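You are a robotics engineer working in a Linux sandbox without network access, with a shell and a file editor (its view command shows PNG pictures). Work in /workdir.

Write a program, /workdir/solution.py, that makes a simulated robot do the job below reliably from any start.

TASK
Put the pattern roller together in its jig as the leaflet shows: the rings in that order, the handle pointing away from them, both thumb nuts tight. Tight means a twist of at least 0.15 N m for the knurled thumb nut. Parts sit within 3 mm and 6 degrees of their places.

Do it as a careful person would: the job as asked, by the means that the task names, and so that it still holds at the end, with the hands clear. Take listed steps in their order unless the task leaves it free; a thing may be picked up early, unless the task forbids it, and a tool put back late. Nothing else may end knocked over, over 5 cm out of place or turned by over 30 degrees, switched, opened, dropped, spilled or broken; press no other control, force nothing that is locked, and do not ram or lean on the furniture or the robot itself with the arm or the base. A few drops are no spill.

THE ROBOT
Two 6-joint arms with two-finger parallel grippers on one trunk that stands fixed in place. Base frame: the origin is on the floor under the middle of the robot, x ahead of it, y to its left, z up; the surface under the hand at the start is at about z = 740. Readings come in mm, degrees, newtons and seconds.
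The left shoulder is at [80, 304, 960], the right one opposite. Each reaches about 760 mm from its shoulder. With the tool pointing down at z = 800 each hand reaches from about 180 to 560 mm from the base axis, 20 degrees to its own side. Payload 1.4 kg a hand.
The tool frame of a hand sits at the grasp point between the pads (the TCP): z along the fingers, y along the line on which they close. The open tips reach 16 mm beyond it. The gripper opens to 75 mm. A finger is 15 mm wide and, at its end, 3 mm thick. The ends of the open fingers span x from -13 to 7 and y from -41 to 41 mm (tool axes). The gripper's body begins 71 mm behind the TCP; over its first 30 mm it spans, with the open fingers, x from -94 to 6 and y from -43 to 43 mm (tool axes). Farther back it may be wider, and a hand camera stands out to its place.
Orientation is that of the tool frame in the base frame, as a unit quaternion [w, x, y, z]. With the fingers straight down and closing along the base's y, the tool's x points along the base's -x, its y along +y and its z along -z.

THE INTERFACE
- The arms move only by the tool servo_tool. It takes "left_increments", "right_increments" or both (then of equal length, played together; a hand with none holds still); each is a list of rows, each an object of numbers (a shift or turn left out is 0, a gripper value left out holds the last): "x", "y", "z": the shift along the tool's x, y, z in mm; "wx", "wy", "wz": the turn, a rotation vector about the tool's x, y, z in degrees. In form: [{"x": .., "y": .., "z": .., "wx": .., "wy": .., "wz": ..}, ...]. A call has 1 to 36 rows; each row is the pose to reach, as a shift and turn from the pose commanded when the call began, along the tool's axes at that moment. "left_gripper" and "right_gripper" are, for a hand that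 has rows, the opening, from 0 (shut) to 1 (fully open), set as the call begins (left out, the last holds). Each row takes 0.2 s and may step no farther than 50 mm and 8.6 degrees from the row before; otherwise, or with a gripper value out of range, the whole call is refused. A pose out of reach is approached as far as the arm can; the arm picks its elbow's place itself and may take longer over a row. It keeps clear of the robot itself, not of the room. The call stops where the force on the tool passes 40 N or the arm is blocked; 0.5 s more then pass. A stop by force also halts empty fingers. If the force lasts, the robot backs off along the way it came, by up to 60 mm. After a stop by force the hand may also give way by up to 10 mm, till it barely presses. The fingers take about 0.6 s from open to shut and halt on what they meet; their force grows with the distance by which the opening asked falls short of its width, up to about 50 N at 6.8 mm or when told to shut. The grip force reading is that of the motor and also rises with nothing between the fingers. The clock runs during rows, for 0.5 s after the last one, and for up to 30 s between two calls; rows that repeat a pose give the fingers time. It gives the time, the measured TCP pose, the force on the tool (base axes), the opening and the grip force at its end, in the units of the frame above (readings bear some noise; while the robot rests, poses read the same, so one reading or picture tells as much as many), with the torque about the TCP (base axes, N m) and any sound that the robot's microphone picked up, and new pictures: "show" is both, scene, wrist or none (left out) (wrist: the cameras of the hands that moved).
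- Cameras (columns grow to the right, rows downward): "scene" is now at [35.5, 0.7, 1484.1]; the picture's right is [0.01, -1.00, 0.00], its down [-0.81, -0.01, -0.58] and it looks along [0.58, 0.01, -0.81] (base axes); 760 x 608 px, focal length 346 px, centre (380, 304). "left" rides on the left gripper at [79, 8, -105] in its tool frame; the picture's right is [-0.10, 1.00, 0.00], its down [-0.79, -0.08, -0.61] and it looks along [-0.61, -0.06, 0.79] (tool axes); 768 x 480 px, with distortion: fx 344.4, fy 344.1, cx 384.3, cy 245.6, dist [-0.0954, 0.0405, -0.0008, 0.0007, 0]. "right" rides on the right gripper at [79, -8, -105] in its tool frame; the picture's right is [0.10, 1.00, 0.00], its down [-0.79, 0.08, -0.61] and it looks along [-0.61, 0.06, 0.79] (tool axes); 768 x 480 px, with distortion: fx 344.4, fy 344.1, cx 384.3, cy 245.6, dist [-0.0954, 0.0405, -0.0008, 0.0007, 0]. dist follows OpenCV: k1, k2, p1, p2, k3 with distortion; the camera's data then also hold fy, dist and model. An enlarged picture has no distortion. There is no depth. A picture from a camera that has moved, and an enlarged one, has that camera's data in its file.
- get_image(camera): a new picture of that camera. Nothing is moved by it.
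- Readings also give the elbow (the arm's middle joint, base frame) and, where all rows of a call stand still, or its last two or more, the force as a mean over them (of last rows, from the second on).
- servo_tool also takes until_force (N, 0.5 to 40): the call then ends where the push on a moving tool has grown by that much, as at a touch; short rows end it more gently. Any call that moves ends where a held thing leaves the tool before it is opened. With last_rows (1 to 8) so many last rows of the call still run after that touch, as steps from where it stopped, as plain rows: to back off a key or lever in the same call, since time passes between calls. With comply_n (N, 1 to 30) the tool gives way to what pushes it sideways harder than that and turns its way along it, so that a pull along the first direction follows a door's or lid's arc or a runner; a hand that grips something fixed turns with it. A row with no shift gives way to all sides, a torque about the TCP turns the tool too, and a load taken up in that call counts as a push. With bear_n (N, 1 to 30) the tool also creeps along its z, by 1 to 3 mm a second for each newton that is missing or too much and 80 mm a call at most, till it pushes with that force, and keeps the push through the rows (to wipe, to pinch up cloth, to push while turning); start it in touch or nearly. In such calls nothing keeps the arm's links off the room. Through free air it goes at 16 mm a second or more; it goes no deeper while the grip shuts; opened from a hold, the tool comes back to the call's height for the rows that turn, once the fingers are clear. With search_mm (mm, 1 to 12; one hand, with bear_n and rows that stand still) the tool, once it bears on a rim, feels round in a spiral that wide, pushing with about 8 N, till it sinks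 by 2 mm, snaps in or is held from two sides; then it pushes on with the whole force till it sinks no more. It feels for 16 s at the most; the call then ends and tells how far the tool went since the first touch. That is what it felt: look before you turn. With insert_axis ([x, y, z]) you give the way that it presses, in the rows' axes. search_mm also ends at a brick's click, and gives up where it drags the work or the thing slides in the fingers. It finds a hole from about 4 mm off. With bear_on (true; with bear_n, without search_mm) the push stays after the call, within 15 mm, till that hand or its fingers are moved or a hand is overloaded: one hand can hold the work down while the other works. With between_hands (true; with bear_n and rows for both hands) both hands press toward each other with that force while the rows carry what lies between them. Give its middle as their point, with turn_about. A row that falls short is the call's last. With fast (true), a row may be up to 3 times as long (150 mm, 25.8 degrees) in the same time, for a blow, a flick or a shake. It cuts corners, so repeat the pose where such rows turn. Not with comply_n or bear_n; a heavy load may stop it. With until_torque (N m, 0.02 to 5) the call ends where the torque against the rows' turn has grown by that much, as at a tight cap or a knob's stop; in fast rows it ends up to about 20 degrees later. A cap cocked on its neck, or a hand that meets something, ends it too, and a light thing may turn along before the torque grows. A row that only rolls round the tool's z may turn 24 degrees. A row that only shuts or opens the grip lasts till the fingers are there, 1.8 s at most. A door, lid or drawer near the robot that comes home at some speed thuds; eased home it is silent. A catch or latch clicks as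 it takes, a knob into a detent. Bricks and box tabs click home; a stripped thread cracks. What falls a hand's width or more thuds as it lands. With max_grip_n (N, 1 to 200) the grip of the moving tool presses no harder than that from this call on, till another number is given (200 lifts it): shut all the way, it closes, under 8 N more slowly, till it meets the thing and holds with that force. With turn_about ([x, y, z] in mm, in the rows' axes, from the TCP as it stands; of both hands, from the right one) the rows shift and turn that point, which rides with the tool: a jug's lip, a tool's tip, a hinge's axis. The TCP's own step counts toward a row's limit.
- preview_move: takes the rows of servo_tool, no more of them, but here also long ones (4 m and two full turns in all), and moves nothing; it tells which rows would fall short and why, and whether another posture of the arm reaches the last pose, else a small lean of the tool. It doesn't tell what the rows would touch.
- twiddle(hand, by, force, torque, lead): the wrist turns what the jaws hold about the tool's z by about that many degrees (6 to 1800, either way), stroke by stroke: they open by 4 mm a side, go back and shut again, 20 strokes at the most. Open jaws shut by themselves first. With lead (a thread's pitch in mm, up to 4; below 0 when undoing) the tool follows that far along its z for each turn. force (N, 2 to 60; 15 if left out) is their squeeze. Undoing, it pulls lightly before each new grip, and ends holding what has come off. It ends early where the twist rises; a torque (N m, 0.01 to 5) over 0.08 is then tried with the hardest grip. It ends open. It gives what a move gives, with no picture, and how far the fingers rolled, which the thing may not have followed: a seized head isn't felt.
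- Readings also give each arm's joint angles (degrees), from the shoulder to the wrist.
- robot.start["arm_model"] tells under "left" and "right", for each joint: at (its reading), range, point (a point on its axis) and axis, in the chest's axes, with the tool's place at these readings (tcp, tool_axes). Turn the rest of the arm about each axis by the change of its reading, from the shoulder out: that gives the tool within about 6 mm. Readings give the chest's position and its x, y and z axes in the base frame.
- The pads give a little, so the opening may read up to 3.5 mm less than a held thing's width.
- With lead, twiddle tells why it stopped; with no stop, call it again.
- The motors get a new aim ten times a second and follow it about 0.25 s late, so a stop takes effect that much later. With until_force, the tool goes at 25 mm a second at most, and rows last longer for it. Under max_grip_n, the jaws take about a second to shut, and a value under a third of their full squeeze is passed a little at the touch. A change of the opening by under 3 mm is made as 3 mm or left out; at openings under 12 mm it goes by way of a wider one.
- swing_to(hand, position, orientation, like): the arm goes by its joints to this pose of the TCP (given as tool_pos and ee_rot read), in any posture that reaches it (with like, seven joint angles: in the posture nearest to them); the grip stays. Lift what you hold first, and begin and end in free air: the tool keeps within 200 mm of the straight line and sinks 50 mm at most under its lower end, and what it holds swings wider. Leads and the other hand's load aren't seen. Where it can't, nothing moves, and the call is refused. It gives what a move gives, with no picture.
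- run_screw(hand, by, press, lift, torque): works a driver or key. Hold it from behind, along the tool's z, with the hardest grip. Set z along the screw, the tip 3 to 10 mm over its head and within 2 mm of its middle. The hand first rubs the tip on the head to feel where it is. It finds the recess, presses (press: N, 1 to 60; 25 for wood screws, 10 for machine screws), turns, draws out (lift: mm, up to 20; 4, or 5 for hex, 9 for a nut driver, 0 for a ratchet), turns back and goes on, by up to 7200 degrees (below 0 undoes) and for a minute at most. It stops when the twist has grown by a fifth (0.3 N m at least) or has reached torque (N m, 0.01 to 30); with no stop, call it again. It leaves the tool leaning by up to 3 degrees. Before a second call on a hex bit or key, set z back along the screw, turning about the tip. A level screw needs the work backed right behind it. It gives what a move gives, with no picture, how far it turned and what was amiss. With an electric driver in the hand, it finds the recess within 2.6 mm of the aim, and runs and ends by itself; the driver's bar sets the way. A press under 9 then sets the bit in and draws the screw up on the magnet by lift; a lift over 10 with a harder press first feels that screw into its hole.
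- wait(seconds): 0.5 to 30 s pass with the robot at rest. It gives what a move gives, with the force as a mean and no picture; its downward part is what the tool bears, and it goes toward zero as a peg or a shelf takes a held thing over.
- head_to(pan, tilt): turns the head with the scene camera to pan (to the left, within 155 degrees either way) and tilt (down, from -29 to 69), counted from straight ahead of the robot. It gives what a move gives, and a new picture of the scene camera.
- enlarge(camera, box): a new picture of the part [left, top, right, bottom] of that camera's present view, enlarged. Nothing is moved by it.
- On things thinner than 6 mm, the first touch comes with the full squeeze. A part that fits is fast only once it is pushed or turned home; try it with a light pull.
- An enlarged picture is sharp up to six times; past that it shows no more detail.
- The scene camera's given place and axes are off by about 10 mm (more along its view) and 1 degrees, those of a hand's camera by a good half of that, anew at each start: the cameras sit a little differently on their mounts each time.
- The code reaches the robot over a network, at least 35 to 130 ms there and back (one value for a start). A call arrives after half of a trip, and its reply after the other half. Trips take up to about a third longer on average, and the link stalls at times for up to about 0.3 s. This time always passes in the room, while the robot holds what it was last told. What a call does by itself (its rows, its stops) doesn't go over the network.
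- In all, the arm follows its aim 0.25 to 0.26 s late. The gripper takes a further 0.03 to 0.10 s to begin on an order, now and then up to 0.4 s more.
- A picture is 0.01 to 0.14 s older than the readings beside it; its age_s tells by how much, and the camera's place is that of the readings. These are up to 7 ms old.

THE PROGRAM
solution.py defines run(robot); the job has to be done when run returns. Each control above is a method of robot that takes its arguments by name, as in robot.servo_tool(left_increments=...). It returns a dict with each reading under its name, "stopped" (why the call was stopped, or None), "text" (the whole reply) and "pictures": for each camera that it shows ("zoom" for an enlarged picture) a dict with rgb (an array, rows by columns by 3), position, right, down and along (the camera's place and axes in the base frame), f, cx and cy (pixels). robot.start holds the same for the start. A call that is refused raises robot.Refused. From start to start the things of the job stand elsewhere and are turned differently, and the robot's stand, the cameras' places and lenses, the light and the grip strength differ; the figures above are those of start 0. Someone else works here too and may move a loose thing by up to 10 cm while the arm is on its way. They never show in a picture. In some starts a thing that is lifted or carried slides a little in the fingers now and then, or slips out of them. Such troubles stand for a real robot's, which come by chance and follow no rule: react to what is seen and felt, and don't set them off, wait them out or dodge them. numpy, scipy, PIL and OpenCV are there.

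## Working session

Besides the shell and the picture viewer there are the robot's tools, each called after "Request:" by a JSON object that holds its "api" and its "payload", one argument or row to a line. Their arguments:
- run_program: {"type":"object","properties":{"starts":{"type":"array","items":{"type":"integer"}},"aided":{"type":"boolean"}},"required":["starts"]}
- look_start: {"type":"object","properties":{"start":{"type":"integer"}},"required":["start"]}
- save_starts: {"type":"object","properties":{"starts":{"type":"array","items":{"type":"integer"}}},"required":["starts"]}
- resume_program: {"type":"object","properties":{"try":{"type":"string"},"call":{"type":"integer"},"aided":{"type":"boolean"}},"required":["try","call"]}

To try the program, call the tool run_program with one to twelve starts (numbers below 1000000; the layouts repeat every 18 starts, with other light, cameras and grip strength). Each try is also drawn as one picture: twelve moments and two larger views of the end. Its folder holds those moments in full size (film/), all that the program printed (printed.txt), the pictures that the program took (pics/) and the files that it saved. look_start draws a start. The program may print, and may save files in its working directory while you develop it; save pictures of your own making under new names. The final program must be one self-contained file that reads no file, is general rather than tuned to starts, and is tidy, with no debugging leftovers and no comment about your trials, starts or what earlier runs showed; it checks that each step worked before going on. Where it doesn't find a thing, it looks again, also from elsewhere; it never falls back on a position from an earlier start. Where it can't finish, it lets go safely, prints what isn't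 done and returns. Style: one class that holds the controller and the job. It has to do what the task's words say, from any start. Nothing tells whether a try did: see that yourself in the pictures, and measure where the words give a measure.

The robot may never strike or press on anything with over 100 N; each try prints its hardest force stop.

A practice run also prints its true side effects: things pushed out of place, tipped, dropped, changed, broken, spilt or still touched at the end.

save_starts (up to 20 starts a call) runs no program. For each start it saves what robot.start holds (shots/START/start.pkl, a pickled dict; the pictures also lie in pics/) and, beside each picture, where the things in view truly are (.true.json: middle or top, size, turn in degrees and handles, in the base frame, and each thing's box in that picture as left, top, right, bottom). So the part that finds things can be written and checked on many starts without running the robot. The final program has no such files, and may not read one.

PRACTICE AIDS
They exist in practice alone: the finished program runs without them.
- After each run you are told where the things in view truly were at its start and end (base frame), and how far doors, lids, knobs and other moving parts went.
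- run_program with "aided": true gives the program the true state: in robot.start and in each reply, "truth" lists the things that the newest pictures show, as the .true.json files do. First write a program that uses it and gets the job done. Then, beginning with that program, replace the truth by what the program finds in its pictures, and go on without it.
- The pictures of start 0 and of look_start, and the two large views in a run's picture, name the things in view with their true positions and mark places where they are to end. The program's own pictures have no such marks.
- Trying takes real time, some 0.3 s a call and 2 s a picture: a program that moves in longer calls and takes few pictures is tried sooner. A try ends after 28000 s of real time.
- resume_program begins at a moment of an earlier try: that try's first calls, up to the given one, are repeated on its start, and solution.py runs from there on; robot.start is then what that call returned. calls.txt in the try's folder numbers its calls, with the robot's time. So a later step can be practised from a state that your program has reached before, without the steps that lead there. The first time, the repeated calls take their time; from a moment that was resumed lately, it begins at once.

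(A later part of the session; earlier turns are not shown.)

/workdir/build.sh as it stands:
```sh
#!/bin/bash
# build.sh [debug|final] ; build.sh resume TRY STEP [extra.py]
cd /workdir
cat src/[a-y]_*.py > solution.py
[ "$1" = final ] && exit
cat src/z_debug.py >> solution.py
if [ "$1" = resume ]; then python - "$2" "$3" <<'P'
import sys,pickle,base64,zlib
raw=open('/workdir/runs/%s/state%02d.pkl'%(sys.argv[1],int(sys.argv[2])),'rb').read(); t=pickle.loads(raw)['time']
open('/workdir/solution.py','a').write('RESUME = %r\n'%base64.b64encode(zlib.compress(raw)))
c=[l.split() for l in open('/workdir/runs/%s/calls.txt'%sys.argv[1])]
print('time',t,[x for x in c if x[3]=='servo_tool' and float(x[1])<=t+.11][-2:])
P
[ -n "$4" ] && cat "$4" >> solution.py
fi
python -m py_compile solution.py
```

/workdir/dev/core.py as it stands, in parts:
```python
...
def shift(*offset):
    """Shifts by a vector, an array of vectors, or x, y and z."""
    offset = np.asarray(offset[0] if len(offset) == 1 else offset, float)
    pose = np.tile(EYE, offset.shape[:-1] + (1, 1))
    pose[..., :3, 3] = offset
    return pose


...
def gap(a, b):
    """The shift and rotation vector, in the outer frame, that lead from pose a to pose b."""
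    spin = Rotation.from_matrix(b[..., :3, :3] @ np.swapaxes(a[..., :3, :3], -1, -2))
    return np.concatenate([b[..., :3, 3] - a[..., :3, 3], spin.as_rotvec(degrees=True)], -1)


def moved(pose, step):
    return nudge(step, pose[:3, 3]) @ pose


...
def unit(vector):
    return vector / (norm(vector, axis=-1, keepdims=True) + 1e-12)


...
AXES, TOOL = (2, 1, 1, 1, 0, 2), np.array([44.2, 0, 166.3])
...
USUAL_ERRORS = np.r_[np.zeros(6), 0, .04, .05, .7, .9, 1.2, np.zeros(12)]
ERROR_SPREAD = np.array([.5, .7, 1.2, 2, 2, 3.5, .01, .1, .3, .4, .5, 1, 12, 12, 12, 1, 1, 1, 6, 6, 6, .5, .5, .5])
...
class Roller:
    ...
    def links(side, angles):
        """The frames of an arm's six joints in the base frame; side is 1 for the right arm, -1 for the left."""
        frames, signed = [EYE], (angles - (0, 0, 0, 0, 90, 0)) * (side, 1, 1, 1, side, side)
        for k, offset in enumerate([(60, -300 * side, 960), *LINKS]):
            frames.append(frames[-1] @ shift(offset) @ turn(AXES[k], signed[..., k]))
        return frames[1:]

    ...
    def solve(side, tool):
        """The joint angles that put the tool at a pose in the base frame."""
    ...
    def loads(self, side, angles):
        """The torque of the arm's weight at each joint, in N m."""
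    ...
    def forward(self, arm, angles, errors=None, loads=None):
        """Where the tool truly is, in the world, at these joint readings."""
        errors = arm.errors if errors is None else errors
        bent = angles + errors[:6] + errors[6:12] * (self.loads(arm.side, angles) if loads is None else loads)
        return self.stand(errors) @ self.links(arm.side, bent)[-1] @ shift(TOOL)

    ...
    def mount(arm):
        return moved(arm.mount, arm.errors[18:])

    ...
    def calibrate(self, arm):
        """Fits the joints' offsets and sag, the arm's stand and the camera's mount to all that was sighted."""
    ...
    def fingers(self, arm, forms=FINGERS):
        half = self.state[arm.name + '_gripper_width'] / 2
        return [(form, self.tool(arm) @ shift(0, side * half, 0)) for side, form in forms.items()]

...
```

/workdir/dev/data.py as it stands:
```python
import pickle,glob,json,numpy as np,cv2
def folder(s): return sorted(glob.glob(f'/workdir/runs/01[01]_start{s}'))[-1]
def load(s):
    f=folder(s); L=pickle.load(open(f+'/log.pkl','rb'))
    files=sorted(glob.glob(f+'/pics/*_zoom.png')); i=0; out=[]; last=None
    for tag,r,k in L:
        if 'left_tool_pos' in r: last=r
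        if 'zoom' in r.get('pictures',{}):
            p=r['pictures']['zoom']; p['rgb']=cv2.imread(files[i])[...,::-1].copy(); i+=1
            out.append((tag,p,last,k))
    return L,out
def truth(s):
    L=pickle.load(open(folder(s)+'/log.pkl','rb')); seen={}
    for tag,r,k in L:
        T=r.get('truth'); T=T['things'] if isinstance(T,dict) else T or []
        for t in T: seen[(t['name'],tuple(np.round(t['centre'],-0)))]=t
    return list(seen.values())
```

```bash
cd /workdir && cat src/e_parts.py; cat dev/x8.py dev/t25.py
```

```text
    # ---------------------------------------------------------------- finding the parts

    @staticmethod
    def coloured(rgb, colour):
        """Which pixels of a white-balanced picture have the colour."""
        red, green, blue = np.moveaxis(np.log(rgb + 8), -1, 0)
        warm, cold, light = red - green, blue - green, np.log((rgb.max(-1) + 8) / 136)
        glare = (abs(warm) < .06) & (light > .15)
        return {
            'teal': lambda: warm < -.45,
            'pink': lambda: (warm > .5) & (cold > .27 * warm + .04),
            'red': lambda: (warm > .5) & (cold > -.3) & (cold < .27 * warm + .04),
            'yellow': lambda: (abs(warm - .25) < .32) & (cold < -.6),
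            'brass': lambda: (abs(warm - .25) < .32) & ((cold < -.45) | (light > .62) & (cold < -.12) | glare),
            'white': lambda: (abs(warm - .04) < .16) & (cold > -.09) & (light > .17),
            'black': lambda: (abs(warm) < .3) & (abs(cold) < .3) & (light < -.8),
            'wood': lambda: (warm > .17) & (warm < .5) & (cold < -.2) & (cold > -.6),
        }[colour]()

    def stencil(self, view, things, grow=0):
        """The pixels that the things cover."""
        mask = np.zeros(view.rgb.shape[:2], np.uint8)
        for form, pose in things:
            for points in form.solids:
                pixels, distance = self.project(view, carry(pose, points))
                if distance.min() > 10:
                    hull = cv2.convexHull(pixels.round().astype(np.int32))
                    cv2.fillConvexPoly(mask, hull, 1)
                    if grow:
                        cv2.polylines(mask, [hull], True, 1, 2 * grow)
        return mask > 0

    def colour_share(self, view, name, pose, screens):
        """How much more of the part's colour its place in the picture has than the surround; None if unseen."""
        known = KINDS[name]
        pixels, distance = self.project(view, carry(pose, known.form.corners))
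        rim = int(6 * view.f / max(distance.min(), 60)) + 1
        low, high = (bound.clip(0, view.rgb.shape[1::-1]).astype(int)
                     for bound in (pixels.min(0) - rim, pixels.max(0) + rim))
        if distance.min() < 20 or (high <= low).any():
            return None
        crop = Record(rgb=view.rgb[low[1]:high[1], low[0]:high[0]], pose=view.pose, f=view.f, centre=view.centre - low)
        eye, covered = view.pose[:3, 3], self.stencil(crop, [(known.form, pose)])
        skin = carry(pose, known.form.skin[::3])
        nearer = [thing for thing in screens if self.hidden(eye, skin, [thing], -.5).any()]
        inside = covered & ~self.stencil(crop, nearer)
        if inside.sum() < .4 * cv2.contourArea(cv2.convexHull(pixels.astype(np.float32))):
            return None
        match = self.coloured(crop.rgb, known.colour)
        surround = match[~covered & ~self.stencil(crop, screens)]
        return match[inside].mean() - (surround.mean() if surround.size and name != 'handle' else 0)

    @staticmethod
    def clearance(form, pose):
        """How far a part is from what it could lie on; below zero if sunk in."""
        skin = carry(pose, form.skin)
        return min(depth(support, skin).min() for support in (BENCH, BOARD, FITTINGS))

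    def hole_on_top(self, view, pose):
        """Whether the top of the handle's head is dark in its middle."""
        across = np.cross(UP, pose[:3, 0])
        spots = np.array([[pose[:3, 3] + 12 * UP + size * (i * pose[:3, 0] + j * across)
                           for i in (-1, 1) for j in (-1, 1)] for size in (1.5, 7.5)])
        middle, rim = np.median(self.sample(view.rgb, self.project(view, spots)[0]).sum(-1), axis=1)
        return middle < .72 * rim

    def settle(self, view, name, pose, way, play):
        """Lays a measured part onto the first support along a way, within the play; level if nearly so."""
        if name == 'handle' and self.hole_on_top(view, pose) != (abs(pose[2, 2]) > .7):
            pose = pose @ turn(0, 90)
        axis = abs(pose[2, :3]).argmax()
        lean = np.cross(pose[:3, axis] * np.sign(pose[2, axis]), UP)
        if KINDS[name].round and axis != 2:
            lean = unit(np.cross(UP, pose[:3, 2])) * pose[2, 2]
        if norm(lean) < (.14 if KINDS[name].width < 25 else .07):
            pose = moved(pose, np.r_[0, 0, 0, np.degrees(lean)])
        steps = np.linspace(-play, play, 61)
        room = np.array([self.clearance(KINDS[name].form, shift(way * step) @ pose) for step in steps])
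        for k in np.flatnonzero((room[:-1] > 0) & (room[1:] <= 0))[:1]:
            pose = shift(way * (steps[k] + (steps[1] - steps[0]) * room[k] / (room[k] - room[k + 1]))) @ pose
        return pose

    def identify(self, view, name, pixel, screens):
        """The part's best pose around a pixel, and how well it agrees with the picture (0 to 1)."""
        known = KINDS[name]
        middle = (known.form.corners.min(0) + known.form.corners.max(0)) / 2
        radius = max(14, .4 * np.ptp(known.form.corners[:, 0]))

        def guess(attitude):
            height = -carry(attitude, known.form.corners)[:, 2].min()
            place = self.ground(view, pixel, height)
            if (abs(place[:2]) > (150, 380)).any():
                place = self.ground(view, pixel, height + TABLE)
            pose = shift(place) @ attitude @ shift(-middle)
            score, slide = self.seek(view, [(known.form, pose)], radius, screens)
            return score, slide @ pose

        best = (0., None)
        for attitudes in (known.rests, known.leans):
            for score, pose in sorted(map(guess, attitudes), key=lambda found: -found[0])[:3]:
                if score < .3:
                    break
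                pose = self.fit([view], [(known.form, pose)], pose[:3, 3], (8, 8, 8, 5, 5, 8), screens,
                                reaches=(4, 3, 2, 2))[0] @ pose
                score = self.seek(view, [(known.form, pose)], 0, screens)[0]
                score *= min(1, (self.colour_share(view, name, pose, screens) or 0) / .35)
                if score > best[0] + .015:
                    best = score, pose
            if best[0] > .85:
                break
        if best[1] is None:
            return best
        return best[0], self.settle(view, name, best[1], unit(best[1][:3, 3] - view.pose[:3, 3]), 30)

    def detect(self, view, name, wanted, screens):
        """Up to so many poses of this kind of part on the table, apart from the screens."""
        known = KINDS[name]
        x, y = np.mgrid[-215:235:2, -590:591:2]
        pixels, distance = self.project(view, np.dstack([x, y, np.full(x.shape, 8.)]))
        shown = (distance > 0) & (pixels > 0).all(-1) & (pixels < view.rgb.shape[1::-1]).all(-1)
        free = self.sample(self.stencil(view, screens, 2).astype(np.float32), pixels) < .5
        plan = (self.coloured(self.sample(view.rgb, pixels), known.colour) & shown & free).astype(np.float32)
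        spread = known.width / 6
        ground = cv2.blur(plan, (61, 61) if name == 'handle' else (41, 41))
        plan = cv2.GaussianBlur(plan, (0, 0), spread) - 1.5 * ground
        found = []
        for _ in range(wanted + 10):
            spot = np.unravel_index(plan.argmax(), plan.shape)
            if plan[spot] < .1 or sum(score > .68 for score, _ in found) == wanted:
                break
            score, pose = self.identify(view, name, pixels[spot], screens)
            plan[np.hypot(x - x[spot], y - y[spot]) < known.width * .6 + 10] = 0
            if score > .6 and all(norm(pose[:3, 3] - other[:3, 3]) > 12 for _, other in found):
                found.append((score, pose))
        return sorted(found, key=lambda item: -item[0])[:wanted]

    def refine(self, view, name, guesses, screens, squash=EYE):
        """The part's pose in a close view, found from the best of the guesses; None if it isn't there."""
        form = KINDS[name].form
        tries = [(*self.seek(view, [(form, pose @ squash)], 9, screens), pose) for pose in guesses]
        _, slide, pose = max(tries, key=lambda found: found[0])
        pose = slide @ pose
        motion, share, _ = self.fit([view], [(form, pose @ squash)], pose[:3, 3], (4, 4, 4, 8, 8, 8), screens,
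                                    (14, 10, 6, 4, 3, 2))
        spin = gap(EYE, inv(pose) @ motion @ pose)[5] * KINDS[name].round
        return motion @ pose @ turn(2, -spin) if share > .5 else None

    def find_on_rod(self, view, step, screens):
        """The pose of a step's part if the view shows it anywhere on its rod, else None."""
        known, seat = KINDS[step.name], step.pose[2, 3]
        rises = np.arange(0, step.rims[-1] + known.half + 2 - seat, 1.5)
        poses = [self.frame @ shift(rise * UP) @ step.pose for rise in rises]
        if step.name == 'handle':
            poses += [poses[-1] @ shift(0, 0, rise) @ turn(1, droop) for rise in (0, 2) for droop in (5, 10, 15)]
        tries = [(*self.seek(view, [(known.form, pose)], 1.5, screens), pose) for pose in poses]
        score, _, pose = max(tries, key=lambda found: found[0])
        if score < .5:
            return None
        return self.fit([view], [(known.form, pose)], pose[:3, 3], (.1, .1, 2, .1, .1, .1), screens)[0] @ pose
def run(robot):
    self = Roller(Spy(robot)); self.prepare(); out = []
    self.calibrate = lambda arm: None
    for arm in self.arms:
        self.grip(arm, 40); n = 0
        for k in range(4000):
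            arm.bias = EYE
            x, y, z, h, l = self.dice.uniform((-150, -380, 60, -100, -20), (200, 380, 260, 100, 40))
            T = shift(x, y, z) @ turn(2, h) @ turn(1, 180 - l); q = self.backward(arm, T)
            seen = (inv(T @ self.mount(arm)) @ (35, 20, 20, 1))[:3]
            if not (np.hypot(*seen[:2]) < .8 * seen[2] and 35 + 2.2 * n < q[1] < 42 + 2.2 * n): continue
            if not (q > LOWEST + (5, 5, -3, 5, 5, 5)).all() or not (q < HIGHEST - 5).all() or self.leeway(arm, q[None], self.cloud(40), self.relief())[0] < 22: continue
            if self.travel(arm, q) and self.take_bearings(arm): LOG('   q', self.motors(arm)); n += 1
            if n == 18: break
        self.park(arm)
    pickle.dump(dict(base=self.base, arms=[{k: v for k, v in vars(a).items() if k != 'lens'} for a in self.arms]), open('far.pkl', 'wb'))
from lab import *
import pickle
np.set_printoptions(precision=1)
TRUE={5:(385,20),27:(535,70),19:(485,20),21:(385,-80),25:(485,-30)}
for c,s in enumerate(TRUE):
    d=pickle.load(open('/workdir/runs/024_start%d/far.pkl'%s,'rb'))
    r=Roller.__new__(Roller); r.base=shift(-TRUE[s][0],-TRUE[s][1],-752)
    for k,a in enumerate(d['arms']):
        a=Record(**a); S=a.sights; a.sights=[x for x in S if x[0][2]>56]; a.errors[12:18]=0; r.calibrate(a)
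        print(s,a.name,len(S),len(a.sights),a.errors[:6],'stand',a.errors[12:18])
        R=[]
        for q,cam,w in S:
            g=gap(r.forward(a,q)@r.mount(a),cam); F=r.links(a.side,q); u=unit(F[3][:3,3]-F[1][:3,3]); t=F[0][:3,1]
            R.append([q[2],g[:3]@u,g[:3]@np.cross(u,t),g[:3]@t,q[0],q[1],q[3],q[4],*g[:3]])
        R=np.array(R); R=R[np.argsort(R[:,0])]
        if abs(R[:,1]).max()>4:
            for x in R[R[:,0]<60]: print('    q3 %3.0f along %5.1f perp %5.1f tang %5.1f  q1 %3.0f q2 %3.0f q4 %3.0f q5 %3.0f xyz %5.1f %5.1f %5.1f'%tuple(x))
```

```bash
cd /workdir && ./build.sh && cat dev/lab.py && cd dev && cat > t26.py <<'E'
from lab import *
import pickle
np.set_printoptions(precision=1)
TRUE={5:(385,20),27:(535,70),19:(485,20),21:(385,-80),25:(485,-30)}
for c,s in enumerate(TRUE):
    d=pickle.load(open('/workdir/runs/024_start%d/far.pkl'%s,'rb'))
    r=Roller.__new__(Roller); r.base=shift(-TRUE[s][0],-TRUE[s][1],-752)
    for k,a in enumerate(d['arms']):
        a=Record(**a); S=a.sights; a.sights=[x for x in S if x[0][2]>56]; a.errors[12:18]=0; r.calibrate(a)
        R=[]
        for q,cam,w in S:
            g=gap(r.forward(a,q)@r.mount(a),cam); F=r.links(a.side,q); tcp=(F[-1]@shift(TOOL))[:3,3]; sh=F[0][:3,3]
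            R.append([*tcp,norm(tcp[:2]),norm(tcp-sh),norm(F[4][:3,3]-sh),q[2],*g[:3]])
        R=np.array(R); R=R[np.argsort(R[:,0])]
        print(s,a.name,len(S),len(a.sights),'stand',a.errors[12:18], 'max',abs(R[:,7:]).max())
        if abs(R[:,7:]).max()>6:
            for x in R[-15:]: print('    tcp %4.0f %4.0f %4.0f rad %4.0f dsh %4.0f wr %4.0f q3 %3.0f xyz %5.1f %5.1f %5.1f'%tuple(x))
E
python t26.py
```

```text
import sys,glob,importlib,time
sys.path.insert(0,'/workdir/dev')
import numpy as np,cv2
np.set_printoptions(precision=2,suppress=True,linewidth=200)
src=''.join(open(f).read() for f in sorted(glob.glob('/workdir/src/[a-y]_*.py')))
open('/workdir/dev/core.py','w').write(src)
from core import *
import data
def draw(r,view,things,screens=(),im=None,col=(0,255,0),z=1):
    if im is None: im=cv2.resize(np.clip(view.rgb,0,255).astype(np.uint8),None,fx=z,fy=z,interpolation=cv2.INTER_CUBIC)
    p,a,w=r.outline(view,things,screens)
    for u in r.project(view,p)[0]: cv2.circle(im,tuple((((u+.5)*z-.5)*16).astype(int)),12,col,-1,cv2.LINE_AA,4)
    return im
def show(ims,cols=1,name='m'):
    h=max(i.shape[0] for i in ims);w=max(i.shape[1] for i in ims)
    W=np.zeros((h*((len(ims)+cols-1)//cols),w*cols,3),np.uint8)
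    for k,i in enumerate(ims): W[k//cols*h:k//cols*h+i.shape[0],k%cols*w:k%cols*w+i.shape[1]]=i if i.ndim==3 else i[...,None]
    cv2.imwrite(f'/workdir/pics/{name}.png',W[...,::-1])
def campose(p):
    T=np.eye(4);U,_,V=np.linalg.svd(np.array([p['right'],p['down'],p['along']]).T);T[:3,:3]=U@V;T[:3,3]=p['position'];return T
def mkview(p,pose=None): return Record(rgb=p['rgb'].astype(np.float32),f=p['f'],centre=np.array([p['cx'],p['cy']]),pose=campose(p) if pose is None else pose,cache={})
def mosaic(tiles):
    c=np.array([[p['cx'],p['cy']] for p in tiles]);centre=c.max(0);o=(centre-c).round().astype(int)
    im=np.zeros((o[:,1].max()+608,o[:,0].max()+760,3),np.float32)
    for p,(x,y) in zip(tiles,o): im[y:y+608,x:x+760]=p['rgb']
    return Record(rgb=im,f=tiles[0]['f'],centre=centre,pose=campose(tiles[0]),cache={})
5 left 18 9 stand [18.2 -8.6 -2.5  0.2 -0.6 -0.9] max 12.57227409610033
    tcp  293 -131  845 rad  320 dsh  503 wr  473 q3  67 xyz  -0.8   0.4   0.8
    tcp  293 -173  850 rad  340 dsh  539 wr  510 q3  43 xyz  -4.6   2.1   0.6
    tcp  301 -105  859 rad  319 dsh  482 wr  468 q3  64 xyz   0.6   0.4  -0.1
    tcp  339 -153  929 rad  372 dsh  533 wr  523 q3  31 xyz  -8.4   3.1   1.5
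    tcp  342 -108  933 rad  359 dsh  497 wr  501 q3  42 xyz  -4.2   4.3   0.9
    tcp  347 -193  891 rad  397 dsh  574 wr  526 q3  34 xyz  -6.6   6.4   2.5
    tcp  373   99  948 rad  386 dsh  373 wr  371 q3  98 xyz   0.7   0.9  -0.3
    tcp  391  155  879 rad  421 dsh  371 wr  423 q3  80 xyz   0.3   0.3  -0.1
    tcp  411  158  871 rad  440 dsh  389 wr  425 q3  83 xyz   0.1  -0.8  -0.2
    tcp  422 -106  881 rad  435 dsh  550 wr  521 q3  29 xyz -12.5   5.9   1.6
    tcp  461  -11  903 rad  461 dsh  511 wr  509 q3  42 xyz  -6.2   4.9   0.7
    tcp  498   89  913 rad  506 dsh  489 wr  479 q3  62 xyz  -2.1   0.1   0.2
    tcp  515  238  836 rad  567 dsh  475 wr  497 q3  48 xyz  -9.0   1.6  -1.1
    tcp  521  206  963 rad  560 dsh  471 wr  491 q3  49 xyz  -5.1   2.8  -0.3
    tcp  576  267  885 rad  635 dsh  522 wr  512 q3  38 xyz -12.6   4.3  -1.6
5 right 15 9 stand [-8.7 -1.3  9.   0.2 -1.5 -0.1] max 1.7571216634299986
27 left 20 11 stand [-14.8   4.    6.4   0.2  -0.9   0.6] max 11.023636388328386
    tcp  446  152  897 rad  471 dsh  418 wr  477 q3  55 xyz   1.7   0.6  -0.5
    tcp  452  192  830 rad  491 dsh  427 wr  469 q3  60 xyz   2.2   0.7  -0.5
    tcp  453   44  849 rad  456 dsh  482 wr  490 q3  57 xyz  -0.6  -0.6   0.6
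    tcp  457  146  888 rad  479 dsh  432 wr  447 q3  72 xyz  -1.0  -0.8   0.9
    tcp  460   67  881 rad  465 dsh  470 wr  501 q3  47 xyz   2.6  -0.5  -0.7
    tcp  470  -40  832 rad  471 dsh  548 wr  533 q3  30 xyz   8.6   0.5  -3.6
    tcp  492  164  848 rad  519 dsh  467 wr  493 q3  45 xyz   8.4   3.4  -2.9
    tcp  498  273  962 rad  568 dsh  439 wr  448 q3  72 xyz   0.0   1.2  -0.1
    tcp  510   14  843 rad  510 dsh  546 wr  497 q3  69 xyz  -0.1   0.6   0.2
    tcp  510  345  898 rad  616 dsh  456 wr  470 q3  68 xyz  -0.3   0.8  -0.0
    tcp  518  253  884 rad  576 dsh  466 wr  479 q3  54 xyz   2.4   2.3  -1.8
    tcp  555  386  846 rad  676 dsh  515 wr  505 q3  40 xyz   8.0   1.3  -6.2
    tcp  576  337  821 rad  667 dsh  536 wr  521 q3  34 xyz   8.3   3.2  -7.0
    tcp  589  245  823 rad  638 dsh  549 wr  528 q3  44 xyz   6.7   1.0  -3.8
    tcp  597  278  834 rad  659 dsh  552 wr  534 q3  31 xyz  11.0   4.2  -7.0
27 right 19 10 stand [ 8.2  7.1  7.7 -0.1 -1.2  0.3] max 3.165525546816127
19 left 16 9 stand [-4.2 -7.7  2.9 -0.2 -0.3 -0.4] max 1.9172044093449188
19 right 21 10 stand [18.4 -1.   6.6  0.1 -1.2  0.4] max 14.575342464354293
    tcp  413   70  875 rad  419 dsh  518 wr  480 q3  65 xyz   0.4  -1.3  -0.3
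    tcp  416 -303  952 rad  515 dsh  356 wr  375 q3  96 xyz  -0.9  -0.6  -0.4
    tcp  438  -89  849 rad  447 dsh  447 wr  434 q3  88 xyz   0.1   0.4   0.5
    tcp  446   -7  868 rad  446 dsh  493 wr  514 q3  36 xyz  -3.2   1.2  -0.9
    tcp  456 -244  875 rad  517 dsh  409 wr  424 q3  82 xyz   0.1   0.2   0.1
    tcp  459 -133  981 rad  478 dsh  434 wr  423 q3  90 xyz   0.0   0.3   0.0
    tcp  464  -87  959 rad  472 dsh  457 wr  470 q3  65 xyz  -0.1   0.2  -0.1
    tcp  471  -50  953 rad  474 dsh  481 wr  505 q3  45 xyz   0.0  -0.7   0.1
    tcp  473  -66  868 rad  477 dsh  483 wr  506 q3  40 xyz  -6.6   2.6  -1.2
    tcp  480  -13  911 rad  480 dsh  511 wr  497 q3  57 xyz  -0.2   0.5  -0.0
    tcp  523  -90  833 rad  530 dsh  524 wr  531 q3  26 xyz -13.5   7.0  -2.3
    tcp  567  -78  843 rad  572 dsh  566 wr  533 q3  28 xyz -14.2  10.1  -4.1
    tcp  578 -253  858 rad  631 dsh  530 wr  521 q3  29 xyz -11.2   8.7  -3.5
    tcp  603 -277  863 rad  664 dsh  552 wr  516 q3  54 xyz  -3.2  -0.2   0.1
    tcp  605  -68  837 rad  608 dsh  604 wr  553 q3  26 xyz -14.6   8.6  -3.6
21 left 16 10 stand [-2.  -1.4  8.5 -0.1 -1.1 -0.1] max 1.6409602412059314
21 right 18 12 stand [14.1 -2.3  3.9 -0.2 -1.3  0.2] max 5.637977884366876
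25 left 19 9 stand [ 4.5 -2.6  8.3 -0.1 -1.1 -0.2] max 1.9980824837786884
25 right 19 10 stand [ 9.3 -5.3 10.5  0.1 -1.5 -0.2] max 1.984352629015536
```

```bash
cd /workdir/dev && cat > t27.py <<'E'
from lab import *
import pickle
np.set_printoptions(precision=1)
TRUE={5:(385,20),27:(535,70),19:(485,20),21:(385,-80),25:(485,-30)}
for c,s in enumerate(TRUE):
    d=pickle.load(open('/workdir/runs/024_start%d/far.pkl'%s,'rb'))
    r=Roller.__new__(Roller); r.base=shift(-TRUE[s][0],-TRUE[s][1],-752)
    for k,a in enumerate(d['arms']):
        a=Record(**a); S=a.sights; a.sights=[x for x in S if x[0][2]>60]; a.errors[12:18]=0; r.calibrate(a)
        R=[];G=[]
        for q,cam,w in S: G.append(gap(r.forward(a,q)@r.mount(a),cam)[:3])
        G=np.array(G); big=norm(G,axis=1).max()
        if big<5: continue
        u=-unit(G[norm(G,axis=1)>.6*big].mean(0))
        for (q,cam,w),g in zip(S,G):
            T=r.links(a.side,q)[-1]@shift(TOOL)
            dq=(r.solve(a.side,shift(u*.01)@T)-q)*100*15
            R.append([-g@u,abs(dq).max(),norm(dq),q[2],*dq])
        R=np.array(R); R=R[np.argsort(R[:,1])]
        print(s,a.name,u*10,a.errors[12:15]); print(R)
E
python t27.py
```

```text
5 left [ 9.2 -4.  -0.5] [18.2 -8.6 -2.5]
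[[  0.1   2.6   4.1  87.6  -1.7   2.   -2.6  -0.3  -0.4  -1.8]
 [ -0.7   3.2   4.6 101.5  -0.7   3.1  -3.2   0.1  -0.1  -0.7]
 [ -0.3   4.    5.2  98.    0.3   3.2  -4.    0.7   0.    0.3]
 [ -0.2   4.2   6.8 129.4   3.8   1.7  -0.6  -3.1   0.9   4.2]
 [ -0.4   5.2   6.4  64.4  -1.2   3.   -5.2   1.6   0.   -1.3]
 [ -0.4   5.3   6.6  83.4   0.1   3.4  -5.3   1.9   0.    0.1]
 [ -0.2   5.6   6.9  79.6   0.4   3.4  -5.6   2.1  -0.1   0.4]
 [  0.9   5.9   7.4  67.2  -1.    3.4  -5.9   2.5  -0.1  -1. ]
 [  2.    7.2   8.9  62.2   0.1   4.3  -7.2   2.8   0.    0.1]
 [  5.8   8.9  10.9  49.    0.4   5.3  -8.9   3.5   0.1   0.4]
 [  5.1   9.8  12.1  43.5  -1.    5.2  -9.8   4.5  -0.1  -1. ]
 [  8.8  10.7  13.1  48.3   0.3   5.7 -10.7   5.   -0.    0.3]
 [  7.6  11.8  14.5  42.4  -0.4   6.5 -11.8   5.3  -0.1  -0.4]
 [  5.6  12.   14.8  41.7  -0.6   6.5 -12.    5.7  -0.   -0.7]
 [ 13.1  14.1  17.3  37.8   0.5   7.5 -14.1   6.6   0.    0.5]
 [  9.   15.4  18.8  30.9  -1.    8.1 -15.4   6.9  -0.3  -1. ]
 [  8.7  16.1  19.8  34.4  -0.7   8.4 -16.1   8.   -0.1  -0.8]
 [ 13.8  22.5  27.6  28.9  -0.5  11.6 -22.5  11.   -0.1  -0.5]]
27 left [-8.3 -2.3  5. ] [-14.6   4.2   6.7]
[[ -0.1   2.2   3.6  85.8   1.7  -1.2  -0.1   2.2   0.5   1.8]
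 [ -0.3   2.4   3.8  69.    1.2  -2.3   2.4   0.5   0.5   1.2]
 [  0.6   2.5   3.5  80.    1.1  -2.5   1.8   0.6   0.3   1. ]
 [  0.3   3.    3.8 116.9   1.1  -3.    1.2   1.4   0.5   1. ]
 [  0.3   3.2   4.6  72.4   0.4  -3.2   3.2  -0.2   0.1   0.4]
 [ -0.4   3.2   4.6  73.2   1.1  -2.8   3.2  -0.4  -0.    1.1]
 [ -0.    3.5   4.9  78.5   0.8  -3.1   3.5  -0.5  -0.2   0.9]
 [ -1.5   3.6   5.   71.8   0.9  -3.2   3.6  -0.8  -0.    1. ]
 [ -1.3   3.6   4.9  56.8   1.1  -2.9   3.6  -0.5   0.1   1.2]
 [ -0.1   4.2   5.6  68.4   0.3  -3.6   4.2  -0.7   0.1   0.3]
 [  1.5   4.5   5.9  54.9   0.9  -3.5   4.5  -1.   -0.1   0.9]
 [  2.1   4.7   6.1  46.8   1.1  -3.4   4.7  -1.2   0.1   1.1]
 [  2.1   5.8   7.4  60.1   0.6  -4.    5.8  -1.9  -0.1   0.6]
 [  3.3   6.1   7.8  54.4   0.4  -4.3   6.1  -2.   -0.    0.5]
 [  8.7   7.2   9.   30.5   1.2  -4.5   7.2  -2.3   0.2   1.2]
 [  9.    8.1  10.1  45.3   0.6  -5.1   8.1  -3.1  -0.1   0.6]
 [  7.6   8.6  10.7  44.2   0.5  -5.4   8.6  -3.3   0.1   0.5]
 [ 10.   10.   12.4  40.4   0.3  -6.1  10.   -3.9  -0.    0.3]
 [ 11.1  14.1  17.4  34.4   0.1  -8.   14.1  -6.2   0.    0.1]
 [ 13.5  15.8  19.5  30.9   0.4  -8.9  15.8  -7.1   0.1   0.4]]
19 right [ 8.2 -5.3  2.1] [19.  -0.8  7.4]
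[[  0.9   1.7   2.5  57.7  -1.7  -0.1  -0.5   0.5  -0.6  -1.6]
 [  0.3   1.7   2.6  36.6  -1.6   0.1  -1.    0.3   0.   -1.7]
 [ -0.4   1.9   2.6  61.4  -1.8  -0.2  -0.3  -0.1   0.   -1.9]
 [ -0.5   1.9   2.8  55.4  -1.8   0.1  -1.    0.1   0.2  -1.9]
 [  0.8   2.1   3.6  53.2  -1.7   0.7  -2.1   1.2   0.4  -1.7]
 [  0.    2.2   3.3  78.5  -2.1   0.2  -0.9  -0.1  -0.5  -2.2]
 [  0.2   2.8   4.2  87.9  -1.7   1.2  -2.8   1.6  -0.5  -1.7]
 [  0.2   3.3   4.8  90.5  -1.8   2.   -3.3   1.5  -0.9  -1.5]
 [ -0.7   3.4   5.   64.9  -1.6   1.5  -3.4   2.4  -0.2  -1.7]
 [  0.1   3.5   4.7  82.4  -1.6   1.6  -3.5   1.4   0.1  -1.7]
 [  0.7   4.5   6.2  57.2  -1.6   2.1  -4.5   2.8  -0.5  -1.6]
 [  0.4   4.5   6.2  65.4  -1.6   2.4  -4.5   2.6  -0.4  -1.6]
 [  0.4   4.5   6.   96.5  -1.    3.   -4.5   2.1  -0.1  -1.2]
 [  3.7   5.6   7.3  35.5  -1.6   2.6  -5.6   3.1  -0.1  -1.6]
 [ -0.2   5.8   7.5  45.3  -1.6   2.9  -5.8   3.   -0.4  -1.5]
 [  2.5   8.4  10.5  53.6  -0.9   4.2  -8.4   4.5  -0.3  -0.9]
 [  7.3   8.9  11.1  39.8  -1.4   4.3  -8.9   4.8   0.   -1.4]
 [ 15.5  17.1  21.   26.2  -1.3   8.2 -17.1   8.9  -0.2  -1.3]
 [ 14.7  17.8  21.7  28.5  -1.2   8.6 -17.8   8.9  -0.   -1.2]
 [ 18.2  18.8  23.4  27.9  -1.2   9.1 -18.8  10.4  -0.2  -1.4]
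 [ 17.5  19.5  24.2  26.4  -1.2   9.4 -19.5  10.5  -0.5  -1.2]]
21 right [ 4.5 -8.3  3.2] [14.4 -2.   4.5]
[[ -0.9   1.6   2.4  38.5  -1.6  -0.7   0.3   0.3  -0.   -1.6]
 [ -0.3   1.6   3.1  35.8  -1.6  -1.4   1.6  -0.3  -0.1  -1.6]
 [  0.4   1.7   3.   60.5  -1.7   0.2  -1.4   1.2   0.1  -1.7]
 [ -1.5   1.8   2.5  56.4  -1.7  -0.6  -0.1  -0.   -0.1  -1.8]
 [  0.1   2.    4.   69.8  -1.7  -2.    2.   -0.9  -0.3  -1.9]
 [  0.7   2.4   4.2  98.5  -2.4   0.7  -1.9   1.3  -0.6  -2.3]
 [  1.    2.5   4.2  32.8  -1.6   0.7  -2.5   2.2  -0.2  -1.6]
 [ -1.3   2.7   4.1  67.7  -1.5  -2.1   2.7  -0.6  -0.1  -1.5]
 [  0.1   2.8   4.5  78.9  -1.7   0.9  -2.8   2.3  -0.2  -1.8]
 [ -0.7   2.8   4.2  42.3  -1.6   0.9  -2.8   1.9  -0.1  -1.6]
 [ -0.7   3.    5.4 115.3  -2.8   1.2  -2.3   2.4   0.   -3. ]
 [  0.1   3.2   6.  122.7  -2.5   2.7  -3.2   2.   -0.2  -2.9]
 [  0.1   3.5   5.2  74.7  -1.4  -2.5   3.5  -1.8  -0.4  -1.6]
 [  1.4   3.7   5.6  73.9  -1.6   1.5  -3.7   3.1  -0.2  -1.8]
 [  0.2   4.9   6.9  48.2  -1.4  -3.2   4.9  -2.7  -0.3  -1.7]
 [ -0.4   5.3   7.4  61.2  -1.5   2.4  -5.3   4.   -0.2  -1.9]
 [ -0.2   6.2   7.9  61.4  -1.3   2.9  -6.2   3.5  -0.1  -1.3]
 [  6.5  12.6  15.6  32.7  -1.3   5.8 -12.6   6.8  -0.1  -1.3]]
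```

```bash
cd /workdir/dev && cat > t28.py <<'E'
from lab import *
import pickle,sys
np.set_printoptions(precision=1)
TRUE={5:(385,20),27:(535,70),19:(485,20),21:(385,-80),25:(485,-30)}
D=[]
for c,s in enumerate(TRUE):
    d=pickle.load(open('/workdir/runs/024_start%d/far.pkl'%s,'rb'))
    for a in d['arms']: D.append((s,Record(**a)))
def jac(r,side,q):
    F=r.links(side,q); tcp=(F[-1]@shift(TOOL))[...,:3,3]
    return np.stack([np.concatenate([np.cross(f[...,:3,ax],tcp-f[...,:3,3]),f[...,:3,ax]],-1) for f,ax in zip(F,AXES)],-1)
def fit(s,a,fade,show=False):
    r=Roller.__new__(Roller); r.base=shift(-TRUE[s][0],-TRUE[s][1],-752)
    q,cam,W=(np.array(c) for c in zip(*a.sights)); L=r.loads(a.side,q); Ji=np.degrees(np.linalg.inv(jac(r,a.side,q)))[...,:3]
    def res(e,raw=False):
        v=e[24:]; dq=Ji@v; m=moved(a.mount,e[18:24]); sc=fade(dq,Ji,v,r,a,q)
        g=gap(cam,shift(-(1-sc)[:,None]*v)@r.forward(a,q,e[:24],L)@m)
        if raw: return g,sc
        miss=np.einsum('nij,nj->ni',W,g)
        return np.r_[(miss/(1+(miss/3)**2)**.25).ravel(),a.fingers[1]@gap(a.fingers[0],m),(e[:24]-USUAL_ERRORS)/ERROR_SPREAD,(v-e[12:15])/5]
    e0=np.r_[a.errors,0,0,0]; e0[12:18]=0
    a2=Record(**vars(a)); a2.errors=e0[:24].copy(); a2.sights=[x for x in a.sights if x[0][2]>56]; r.calibrate(a2); e0=np.r_[a2.errors,a2.errors[12:15]]
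    o=least_squares(res,e0,method='lm'); g,sc=res(o.x,True)
    if show: print(s,a.name,'cost %.0f'%(2*o.cost),'rms',np.sqrt((g**2).mean(0)),'max',abs(g[:,:3]).max().round(1),'off',o.x[:6],'stand',o.x[12:18],'v',o.x[24:],sc.min().round(2))
    return 2*o.cost
if __name__=='__main__':
  for name,f in [('max',lambda c:lambda dq,*a:np.minimum(1,c/abs(dq).max(1))),('norm',lambda c:lambda dq,*a:np.minimum(1,c/norm(dq,axis=1))),
     ('tanh',lambda c:lambda dq,*a:np.tanh(abs(dq).max(1)/c)*c/abs(dq).max(1)),('sq',lambda c:lambda dq,*a:np.minimum(1,c/abs(dq).max(1))**2),
     ('sq1.5',lambda c:lambda dq,*a:np.minimum(1,c/abs(dq).max(1))**1.5)]:
    for c in (4,5,6,7,8,10): print(name,c,np.array([fit(s,a,f(c)) for s,a in D]).round(),flush=True)
E
python t28.py
```

```text
max 4 [239.  95. 213. 147. 103. 361.  77. 142.  85. 114.]
max 5 [224.  95. 202. 146. 103. 337.  77. 141.  84. 114.]
max 6 [217.  99. 197. 146. 103. 315.  77. 141.  84. 115.]
max 7 [217.  99. 199. 145. 103. 295.  77. 143.  84. 112.]
max 8 [211.  99. 204. 145. 103. 279.  77. 145.  84. 112.]
max 10 [216.  99. 229. 144. 103. 262.  77. 147.  84. 112.]
norm 4 [284.  95. 241. 148. 104. 421.  77. 146.  86. 114.]
norm 5 [257.  95. 218. 147. 103. 381.  77. 143.  85. 115.]
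norm 6 [237.  95. 205. 146. 103. 346.  77. 141.  84. 115.]
norm 7 [224.  99. 198. 146. 103. 325.  77. 140.  84. 113.]
norm 8 [217.  99. 196. 145. 103. 310.  77. 141.  84. 113.]
norm 10 [211.  99. 203. 145. 103. 280.  77. 144.  84. 112.]
tanh 4 [275.  96. 228. 145. 103. 383.  75. 147.  86. 117.]
tanh 5 [260.  96. 220. 149. 104. 356.  75. 145.  86. 118.]
tanh 6 [248.  95. 216. 146. 104. 337.  75. 144.  85. 113.]
tanh 7 [239.  95. 214. 146. 104. 322.  76. 143.  85. 114.]
tanh 8 [233.  95. 214. 148. 104. 310.  76. 143.  85. 114.]
tanh 10 [224.  95. 216. 148. 104. 293.  76. 142.  85. 114.]
sq 4 [241.  95. 216. 147. 103. 376.  77. 141.  85. 115.]
sq 5 [231.  95. 207. 146. 103. 338.  77. 144.  84. 115.]
sq 6 [225.  99. 210. 146. 103. 312.  77. 146.  84. 113.]
sq 7 [225.  99. 227. 146. 103. 289.  77. 148.  84. 113.]
sq 8 [227.  99. 242. 145. 103. 268.  77. 151.  84. 112.]
sq 10 [250.  99. 261. 145. 103. 239.  77. 149.  84. 112.]
sq1.5 4 [237.  95. 217. 147. 103. 367.  77. 141.  85. 114.]
sq1.5 5 [231.  95. 204. 146. 103. 335.  77. 142.  84. 115.]
sq1.5 6 [221.  99. 203. 146. 103. 313.  77. 144.  84. 113.]
sq1.5 7 [216.  99. 210. 145. 103. 292.  77. 147.  84. 113.]
sq1.5 8 [218.  99. 226. 145. 103. 275.  77. 148.  84. 112.]
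sq1.5 10 [234.  99. 253. 148. 103. 247.  77. 148.  84. 112.]
```

```bash
cd /workdir/dev && cat > t29.py <<'E'
from t28 import *
for s,a in D: fit(s,a,lambda dq,*a:np.minimum(1,8/abs(dq).max(1)),True)
print()
# finite difference version: the full inverse kinematics of the shifted pose
def fin(c):
    def f(dq,Ji,v,r,a,q):
        T=r.links(a.side,q)[-1]@shift(TOOL); d=abs(r.solve(a.side,shift(v)@T)-q).max(1); return np.minimum(1,c/d)
    return f
for c in (5,6,7,8,10,12): print('fin',c,np.array([fit(s,a,fin(c)) for s,a in D]).round(),flush=True)
E
python t29.py
```

```text
5 left cost 211 rms [1.3 0.9 0.6 0.1 0.2 0.2] max 2.9 off [ 0.2 -0.4 -0.6  4.8  3.4 -0.9] stand [18.8 -9.2 -1.4 -0.  -0.5 -0.6] v [18.3 -7.1 -3.5] 0.29
5 right cost 99 rms [0.7 0.8 0.4 0.1 0.1 0.2] max 1.6 off [ 0.   0.8 -0.4 -3.2 -0.3  0.2] stand [-8.2 -1.  10.4  0.3 -1.6 -0.1] v [-8.2 -1.  10.4] 1.0
27 left cost 204 rms [0.7 0.9 0.8 0.1 0.2 0.2] max 2.1 off [-0.5  0.6 -1.5 -4.1 -1.7 -2.6] stand [-15.5   0.6  10.8   0.   -1.    0.5] v [-18.3  -3.5   7.3] 0.33
27 right cost 145 rms [0.6 0.9 0.4 0.1 0.1 0.2] max 2.0 off [-0.1  0.9 -0.1  1.4  0.6 -7.8] stand [ 7.2  8.   8.4 -0.  -1.1  0.3] v [3.5 7.4 4. ] 0.84
19 left cost 103 rms [0.5 0.8 0.4 0.1 0.1 0.2] max 2.1 off [ 0.3 -0.   0.3 -0.7  2.5  0. ] stand [-4.3 -7.9  3.3 -0.2 -0.3 -0.5] v [-4.3 -7.9  3.3] 1.0
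19 right cost 279 rms [1.  1.2 0.7 0.1 0.2 0.4] max 4.0 off [ 0.3 -0.1 -0.2  3.8  0.2  3.3] stand [19.5 -3.   5.6  0.2 -1.   0.1] v [ 18.7 -10.4   1.8] 0.27
21 left cost 77 rms [0.5 0.7 0.4 0.1 0.1 0.2] max 1.4 off [ 0.1  0.6  0.3 -1.5  0.4 -0.5] stand [-2.  -1.2  7.3 -0.  -1.1 -0.1] v [-2.  -1.2  7.3] 1.0
21 right cost 145 rms [0.8 0.9 0.5 0.1 0.1 0.2] max 2.4 off [ 0.   0.6 -0.2  2.7 -0.5  0. ] stand [14.4 -3.2  2.8 -0.2 -1.2  0.1] v [10.3 -8.4  4.5] 0.49
25 left cost 84 rms [0.5 0.6 0.3 0.1 0.1 0.1] max 1.5 off [0.1 0.5 0.7 0.  0.9 0.5] stand [ 5.4 -2.3  9.1 -0.1 -1.1 -0.1] v [3.8 0.1 5.8] 1.0
25 right cost 112 rms [0.7 0.8 0.3 0.1 0.1 0.2] max 1.9 off [-0.5  1.2 -0.2  0.5 -2.1  1.2] stand [ 7.9 -3.7 11.   0.  -1.5  0. ] v [ 4.5 -0.3  9.4] 0.93

fin 5 [240.  99. 213. 146. 103. 431.  77. 142.  85. 114.]
fin 6 [244.  99. 207. 145. 103. 409.  77. 146.  85. 115.]
fin 7 [250.  99. 207. 145. 103. 471.  77. 148.  84. 114.]
fin 8 [261.  99. 207. 144. 103. 497.  77. 149.  84. 113.]
fin 10 [284.  99. 217. 143. 103. 557.  77. 141.  85. 112.]
fin 12 [328.  99. 236. 143. 103. 633.  77. 140.  87. 112.]
```

```bash
cd /workdir && rm -rf src_v5 && cp -r src src_v5 && cat dev/ed.py dev/fake.py dev/rs.py dev/t13.py dev/t17.py dev/t19.py
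```

```text
def sub(f,a,b):
    f='/workdir/src/'+f+'.py'; s=open(f).read(); assert s.count(a)==1,(f,s.count(a),a); open(f,'w').write(s.replace(a,b))
from lab import *
class Fake:
    def __init__(s,start):
        s.L,s.o=data.load(start); s.start=s.L[0][1]; s.tiles=[(p,k['box']) for t,p,r,k in s.o if t=='tile']
        f=sorted(glob.glob(data.folder(start)+'/pics/*_scene.png'))[-1]
        s.whole=[r for t,r,k in s.L if t=='head_to'][0]['pictures']['scene']; s.whole['rgb']=cv2.imread(f)[...,::-1].copy()
    def enlarge(s,camera,box):
        p,b=min(s.tiles,key=lambda t:np.abs(np.array(t[1])-box).sum()); return {'pictures':{'zoom':p}}
def scene(s):
    r=Roller.__new__(Roller); r.robot=Fake(s); r.bench=740.
    v=r.mosaic(r.as_view(r.robot.whole),np.array([[x,y,740] for x in(200,760) for y in(-560,600)]))
    B=r.find_board(v); v.pose=inv(B)@v.pose; r.base=inv(B); v.rgb*=r.white_gain(v).astype(np.float32)
    return r,v,B
def truthparts(s):
    T=data.truth(s); b=np.array([t for t in T if 'board' in t['name']][0]['centre']); b[2]=752; out=[]
    for t in T:
        k=[n for n in('teal p','yellow','pink','bush','sleeve','nut','plate','handle') if n in t['name']]
        if not k: continue
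        k=k[0].split()[0]; P=shift(np.array(t['centre'])-b)@turn(2,t['yaw'])
        if k=='handle': P=P@shift(-51,0,0)
        if not any(o[0]==k and norm(o[1][:3,3]-P[:3,3])<15 for o in out): out.append((k,P,t['tilt']))
    return b,out
FORM=dict(teal=RING,yellow=RING,pink=RING,bush=BUSH,sleeve=SLEEVE,nut=NUT,plate=PLATE,handle=HANDLE)
def resid(r,v,form,P,screens=(),reach=3):
    """local points, local outward-ish offset vectors (mm)"""
    p,a,w=r.outline(v,[(form,P)],screens)
    if len(p)<3: return np.zeros((0,8))
    u,n,seen=r.across(v,p,a); off,st=r.edges(v,u,n,reach); d=r.project(v,p)[1]
    N=unit(np.c_[n,-(n*(u-v.centre)).sum(1)/v.f]@v.pose[:3,:3].T)
    return np.c_[carry(inv(P),p),N@P[:3,:3],off*d/v.f,st*(seen>.3)]
from lab import *
import pickle,json
def state(run,step):
    s=pickle.load(open('/workdir/runs/%s/state%02d.pkl'%(run,step),'rb'))
    r=Roller.__new__(Roller); r.dice,r.frame,r.shunned=np.random.default_rng(0),JIG,[]
    r.base,r.parts,r.seated,r.arms=s['base'],s['parts'],STEPS[:s['seated']],[Record(**a) for a in s['arms']]
    r.map_room(s['leaflet']); r.leaflet=s['leaflet']; return r
def picture(r,arm,path):
    j=json.load(open(path+'.json')); j['rgb']=cv2.imread(path+'.png')[...,::-1].copy()
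    v=r.as_view(j); T=v.pose@inv(arm.mount); q=r.solve(arm.side,T)
    v.pose=r.forward(arm,q)@r.mount(arm); return v,q
from fake import *
import pickle,os
def prepared(s):
    r,v,B=scene(s); f=f'parts{s}.pkl'
    if not os.path.exists(f):
        screens=[(FITTINGS,EYE),(FRAME,JIG)]; parts=[]
        for name,k in KINDS.items():
            for sh,P in r.detect(v,name,k.count,screens): screens.append((k.form,P)); parts.append(Record(name=name,pose=P))
        pickle.dump(parts,open(f,'wb'))
    r.leaflet=r.find_leaflet(v); r.parts=pickle.load(open(f,'rb')); r.seated=[]; r.frame=JIG; r.dice=np.random.default_rng(0); r.state=r.robot.start
    for h in('left','right'): r.robot.start['pictures'][h]['rgb']=np.zeros((480,768,3))
    r.arms=[r.new_arm('left',-1),r.new_arm('right',1)]
    return r
if __name__=='__main__':
  for s in map(int,sys.argv[1:]) if len(sys.argv)>1 else range(18,36):
    r=prepared(s); ims=[]
    for arm in r.arms:
        line=''; t0=time.time()
        for t,p,rd,k in sorted(r.robot.o,key=lambda o:not o[0].startswith('fing')):
            if not t.endswith(arm.name): continue
            r.state=rd; r.robot.enlarge=lambda **k:{'pictures':{'zoom':p}}
            if t.startswith('fing'): r.sight_fingers(arm); continue
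            arm.bias=EYE; before=r.tool(arm); v=r.take_bearings(arm)
            if v is None: line+=' FAIL(%.2f)'%r.share; continue
            e=gap(before,r.tool(arm)); line+=' %.1f/%.1f(%.2f)'%(norm(e[:3]),norm(e[3:]),r.share)
            ims.append(draw(r,v,r.world(),r.fingers(arm)))
        print(s,arm.name,'%.1fs'%(time.time()-t0),line)
        if len(sys.argv)>1: print(arm.errors)
  if len(sys.argv)>1: show(ims[:6],2)
from t18 import *
def desc(T): 
    z=T[:3,2]; y=T[:3,1]
    return 'h%4.0f l%3.0f r%3.0f'%(np.degrees(np.arctan2(-y[0],y[1])),np.degrees(np.arcsin(-T[2,0])),np.degrees(np.arcsin(y[2])))
if __name__=='__main__':
  print(len(FINGER_CRUST),len(PALM_CRUST))
  for s in map(int,sys.argv[1:]):
    r=calibrated(s); [setattr(a,"bias",EYE) for a in r.arms]; r.shunned=[]; t0=time.time(); r.map_room(r.leaflet); print('==',s,inv(r.base)[:3,3]+[35,20,0],'%.1f'%(time.time()-t0))
    for step in STEPS:
        t0=time.time()
        plans=[r.plan_direct(p,step) for p in r.parts if p.name==step.name]; part=[p for p in r.parts if p.name==step.name][int(np.argmax([p.quality for p in plans]))]
        plan=max(plans,key=lambda p:p.quality); line='%-11s %s %.2f'%(step.name,part.pose[:3,3].round(),plan.quality)
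        if plan.quality:
            q=r.rate_seats(plan.arm,step,plan.grasp[None],r.relief(part))[0]
            line+=f' {plan.arm.name} {plan.opening} {desc(part.pose@plan.grasp)} -> {desc(step.pose@KINDS[step.name].twins[q.argmax()]@plan.grasp)} {q.max():.2f}'
        if plan.quality<.3:
            pl=r.plan_relay(part,step); line+=' RELAY %.2f'%pl.quality
            if pl.quality: line+=f' {pl.arm.name} {pl.spot[:3,3].round()}'
        print(line,'%.1fs'%(time.time()-t0)); r.parts=[p for p in r.parts if p is not part]; r.seated.append(step)
from t18 import *
from t17 import desc
def best_pick(r,part,maps): return max(q.max() for _,q,_ in r.pick_options(part,maps)[1])
for s in map(int,sys.argv[1:]):
    r=calibrated(s); [setattr(a,"bias",EYE) for a in r.arms]; r.shunned=[]; r.map_room(r.leaflet); print('==',s,(inv(r.base)[:3,3]+[35,20,0]).round())
    for part in r.parts:
        last=[st for st in STEPS if st.name==part.name][-1]
        now=best_pick(r,part,r.relief(part)); later=best_pick(r,part,r.relief(part,STEPS[:last.index]))
        if later<.5 or now<.5:
            pl=r.plan_relay(part,last)
            print('  %-11s %s now %.2f later %.2f relay %.2f'%(part.name,part.pose[:3,3].round(),now,later,pl.quality),(pl.arm.name,desc(part.pose@pl.grasp),pl.spot[:3,3].round()) if pl.quality else '')
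```

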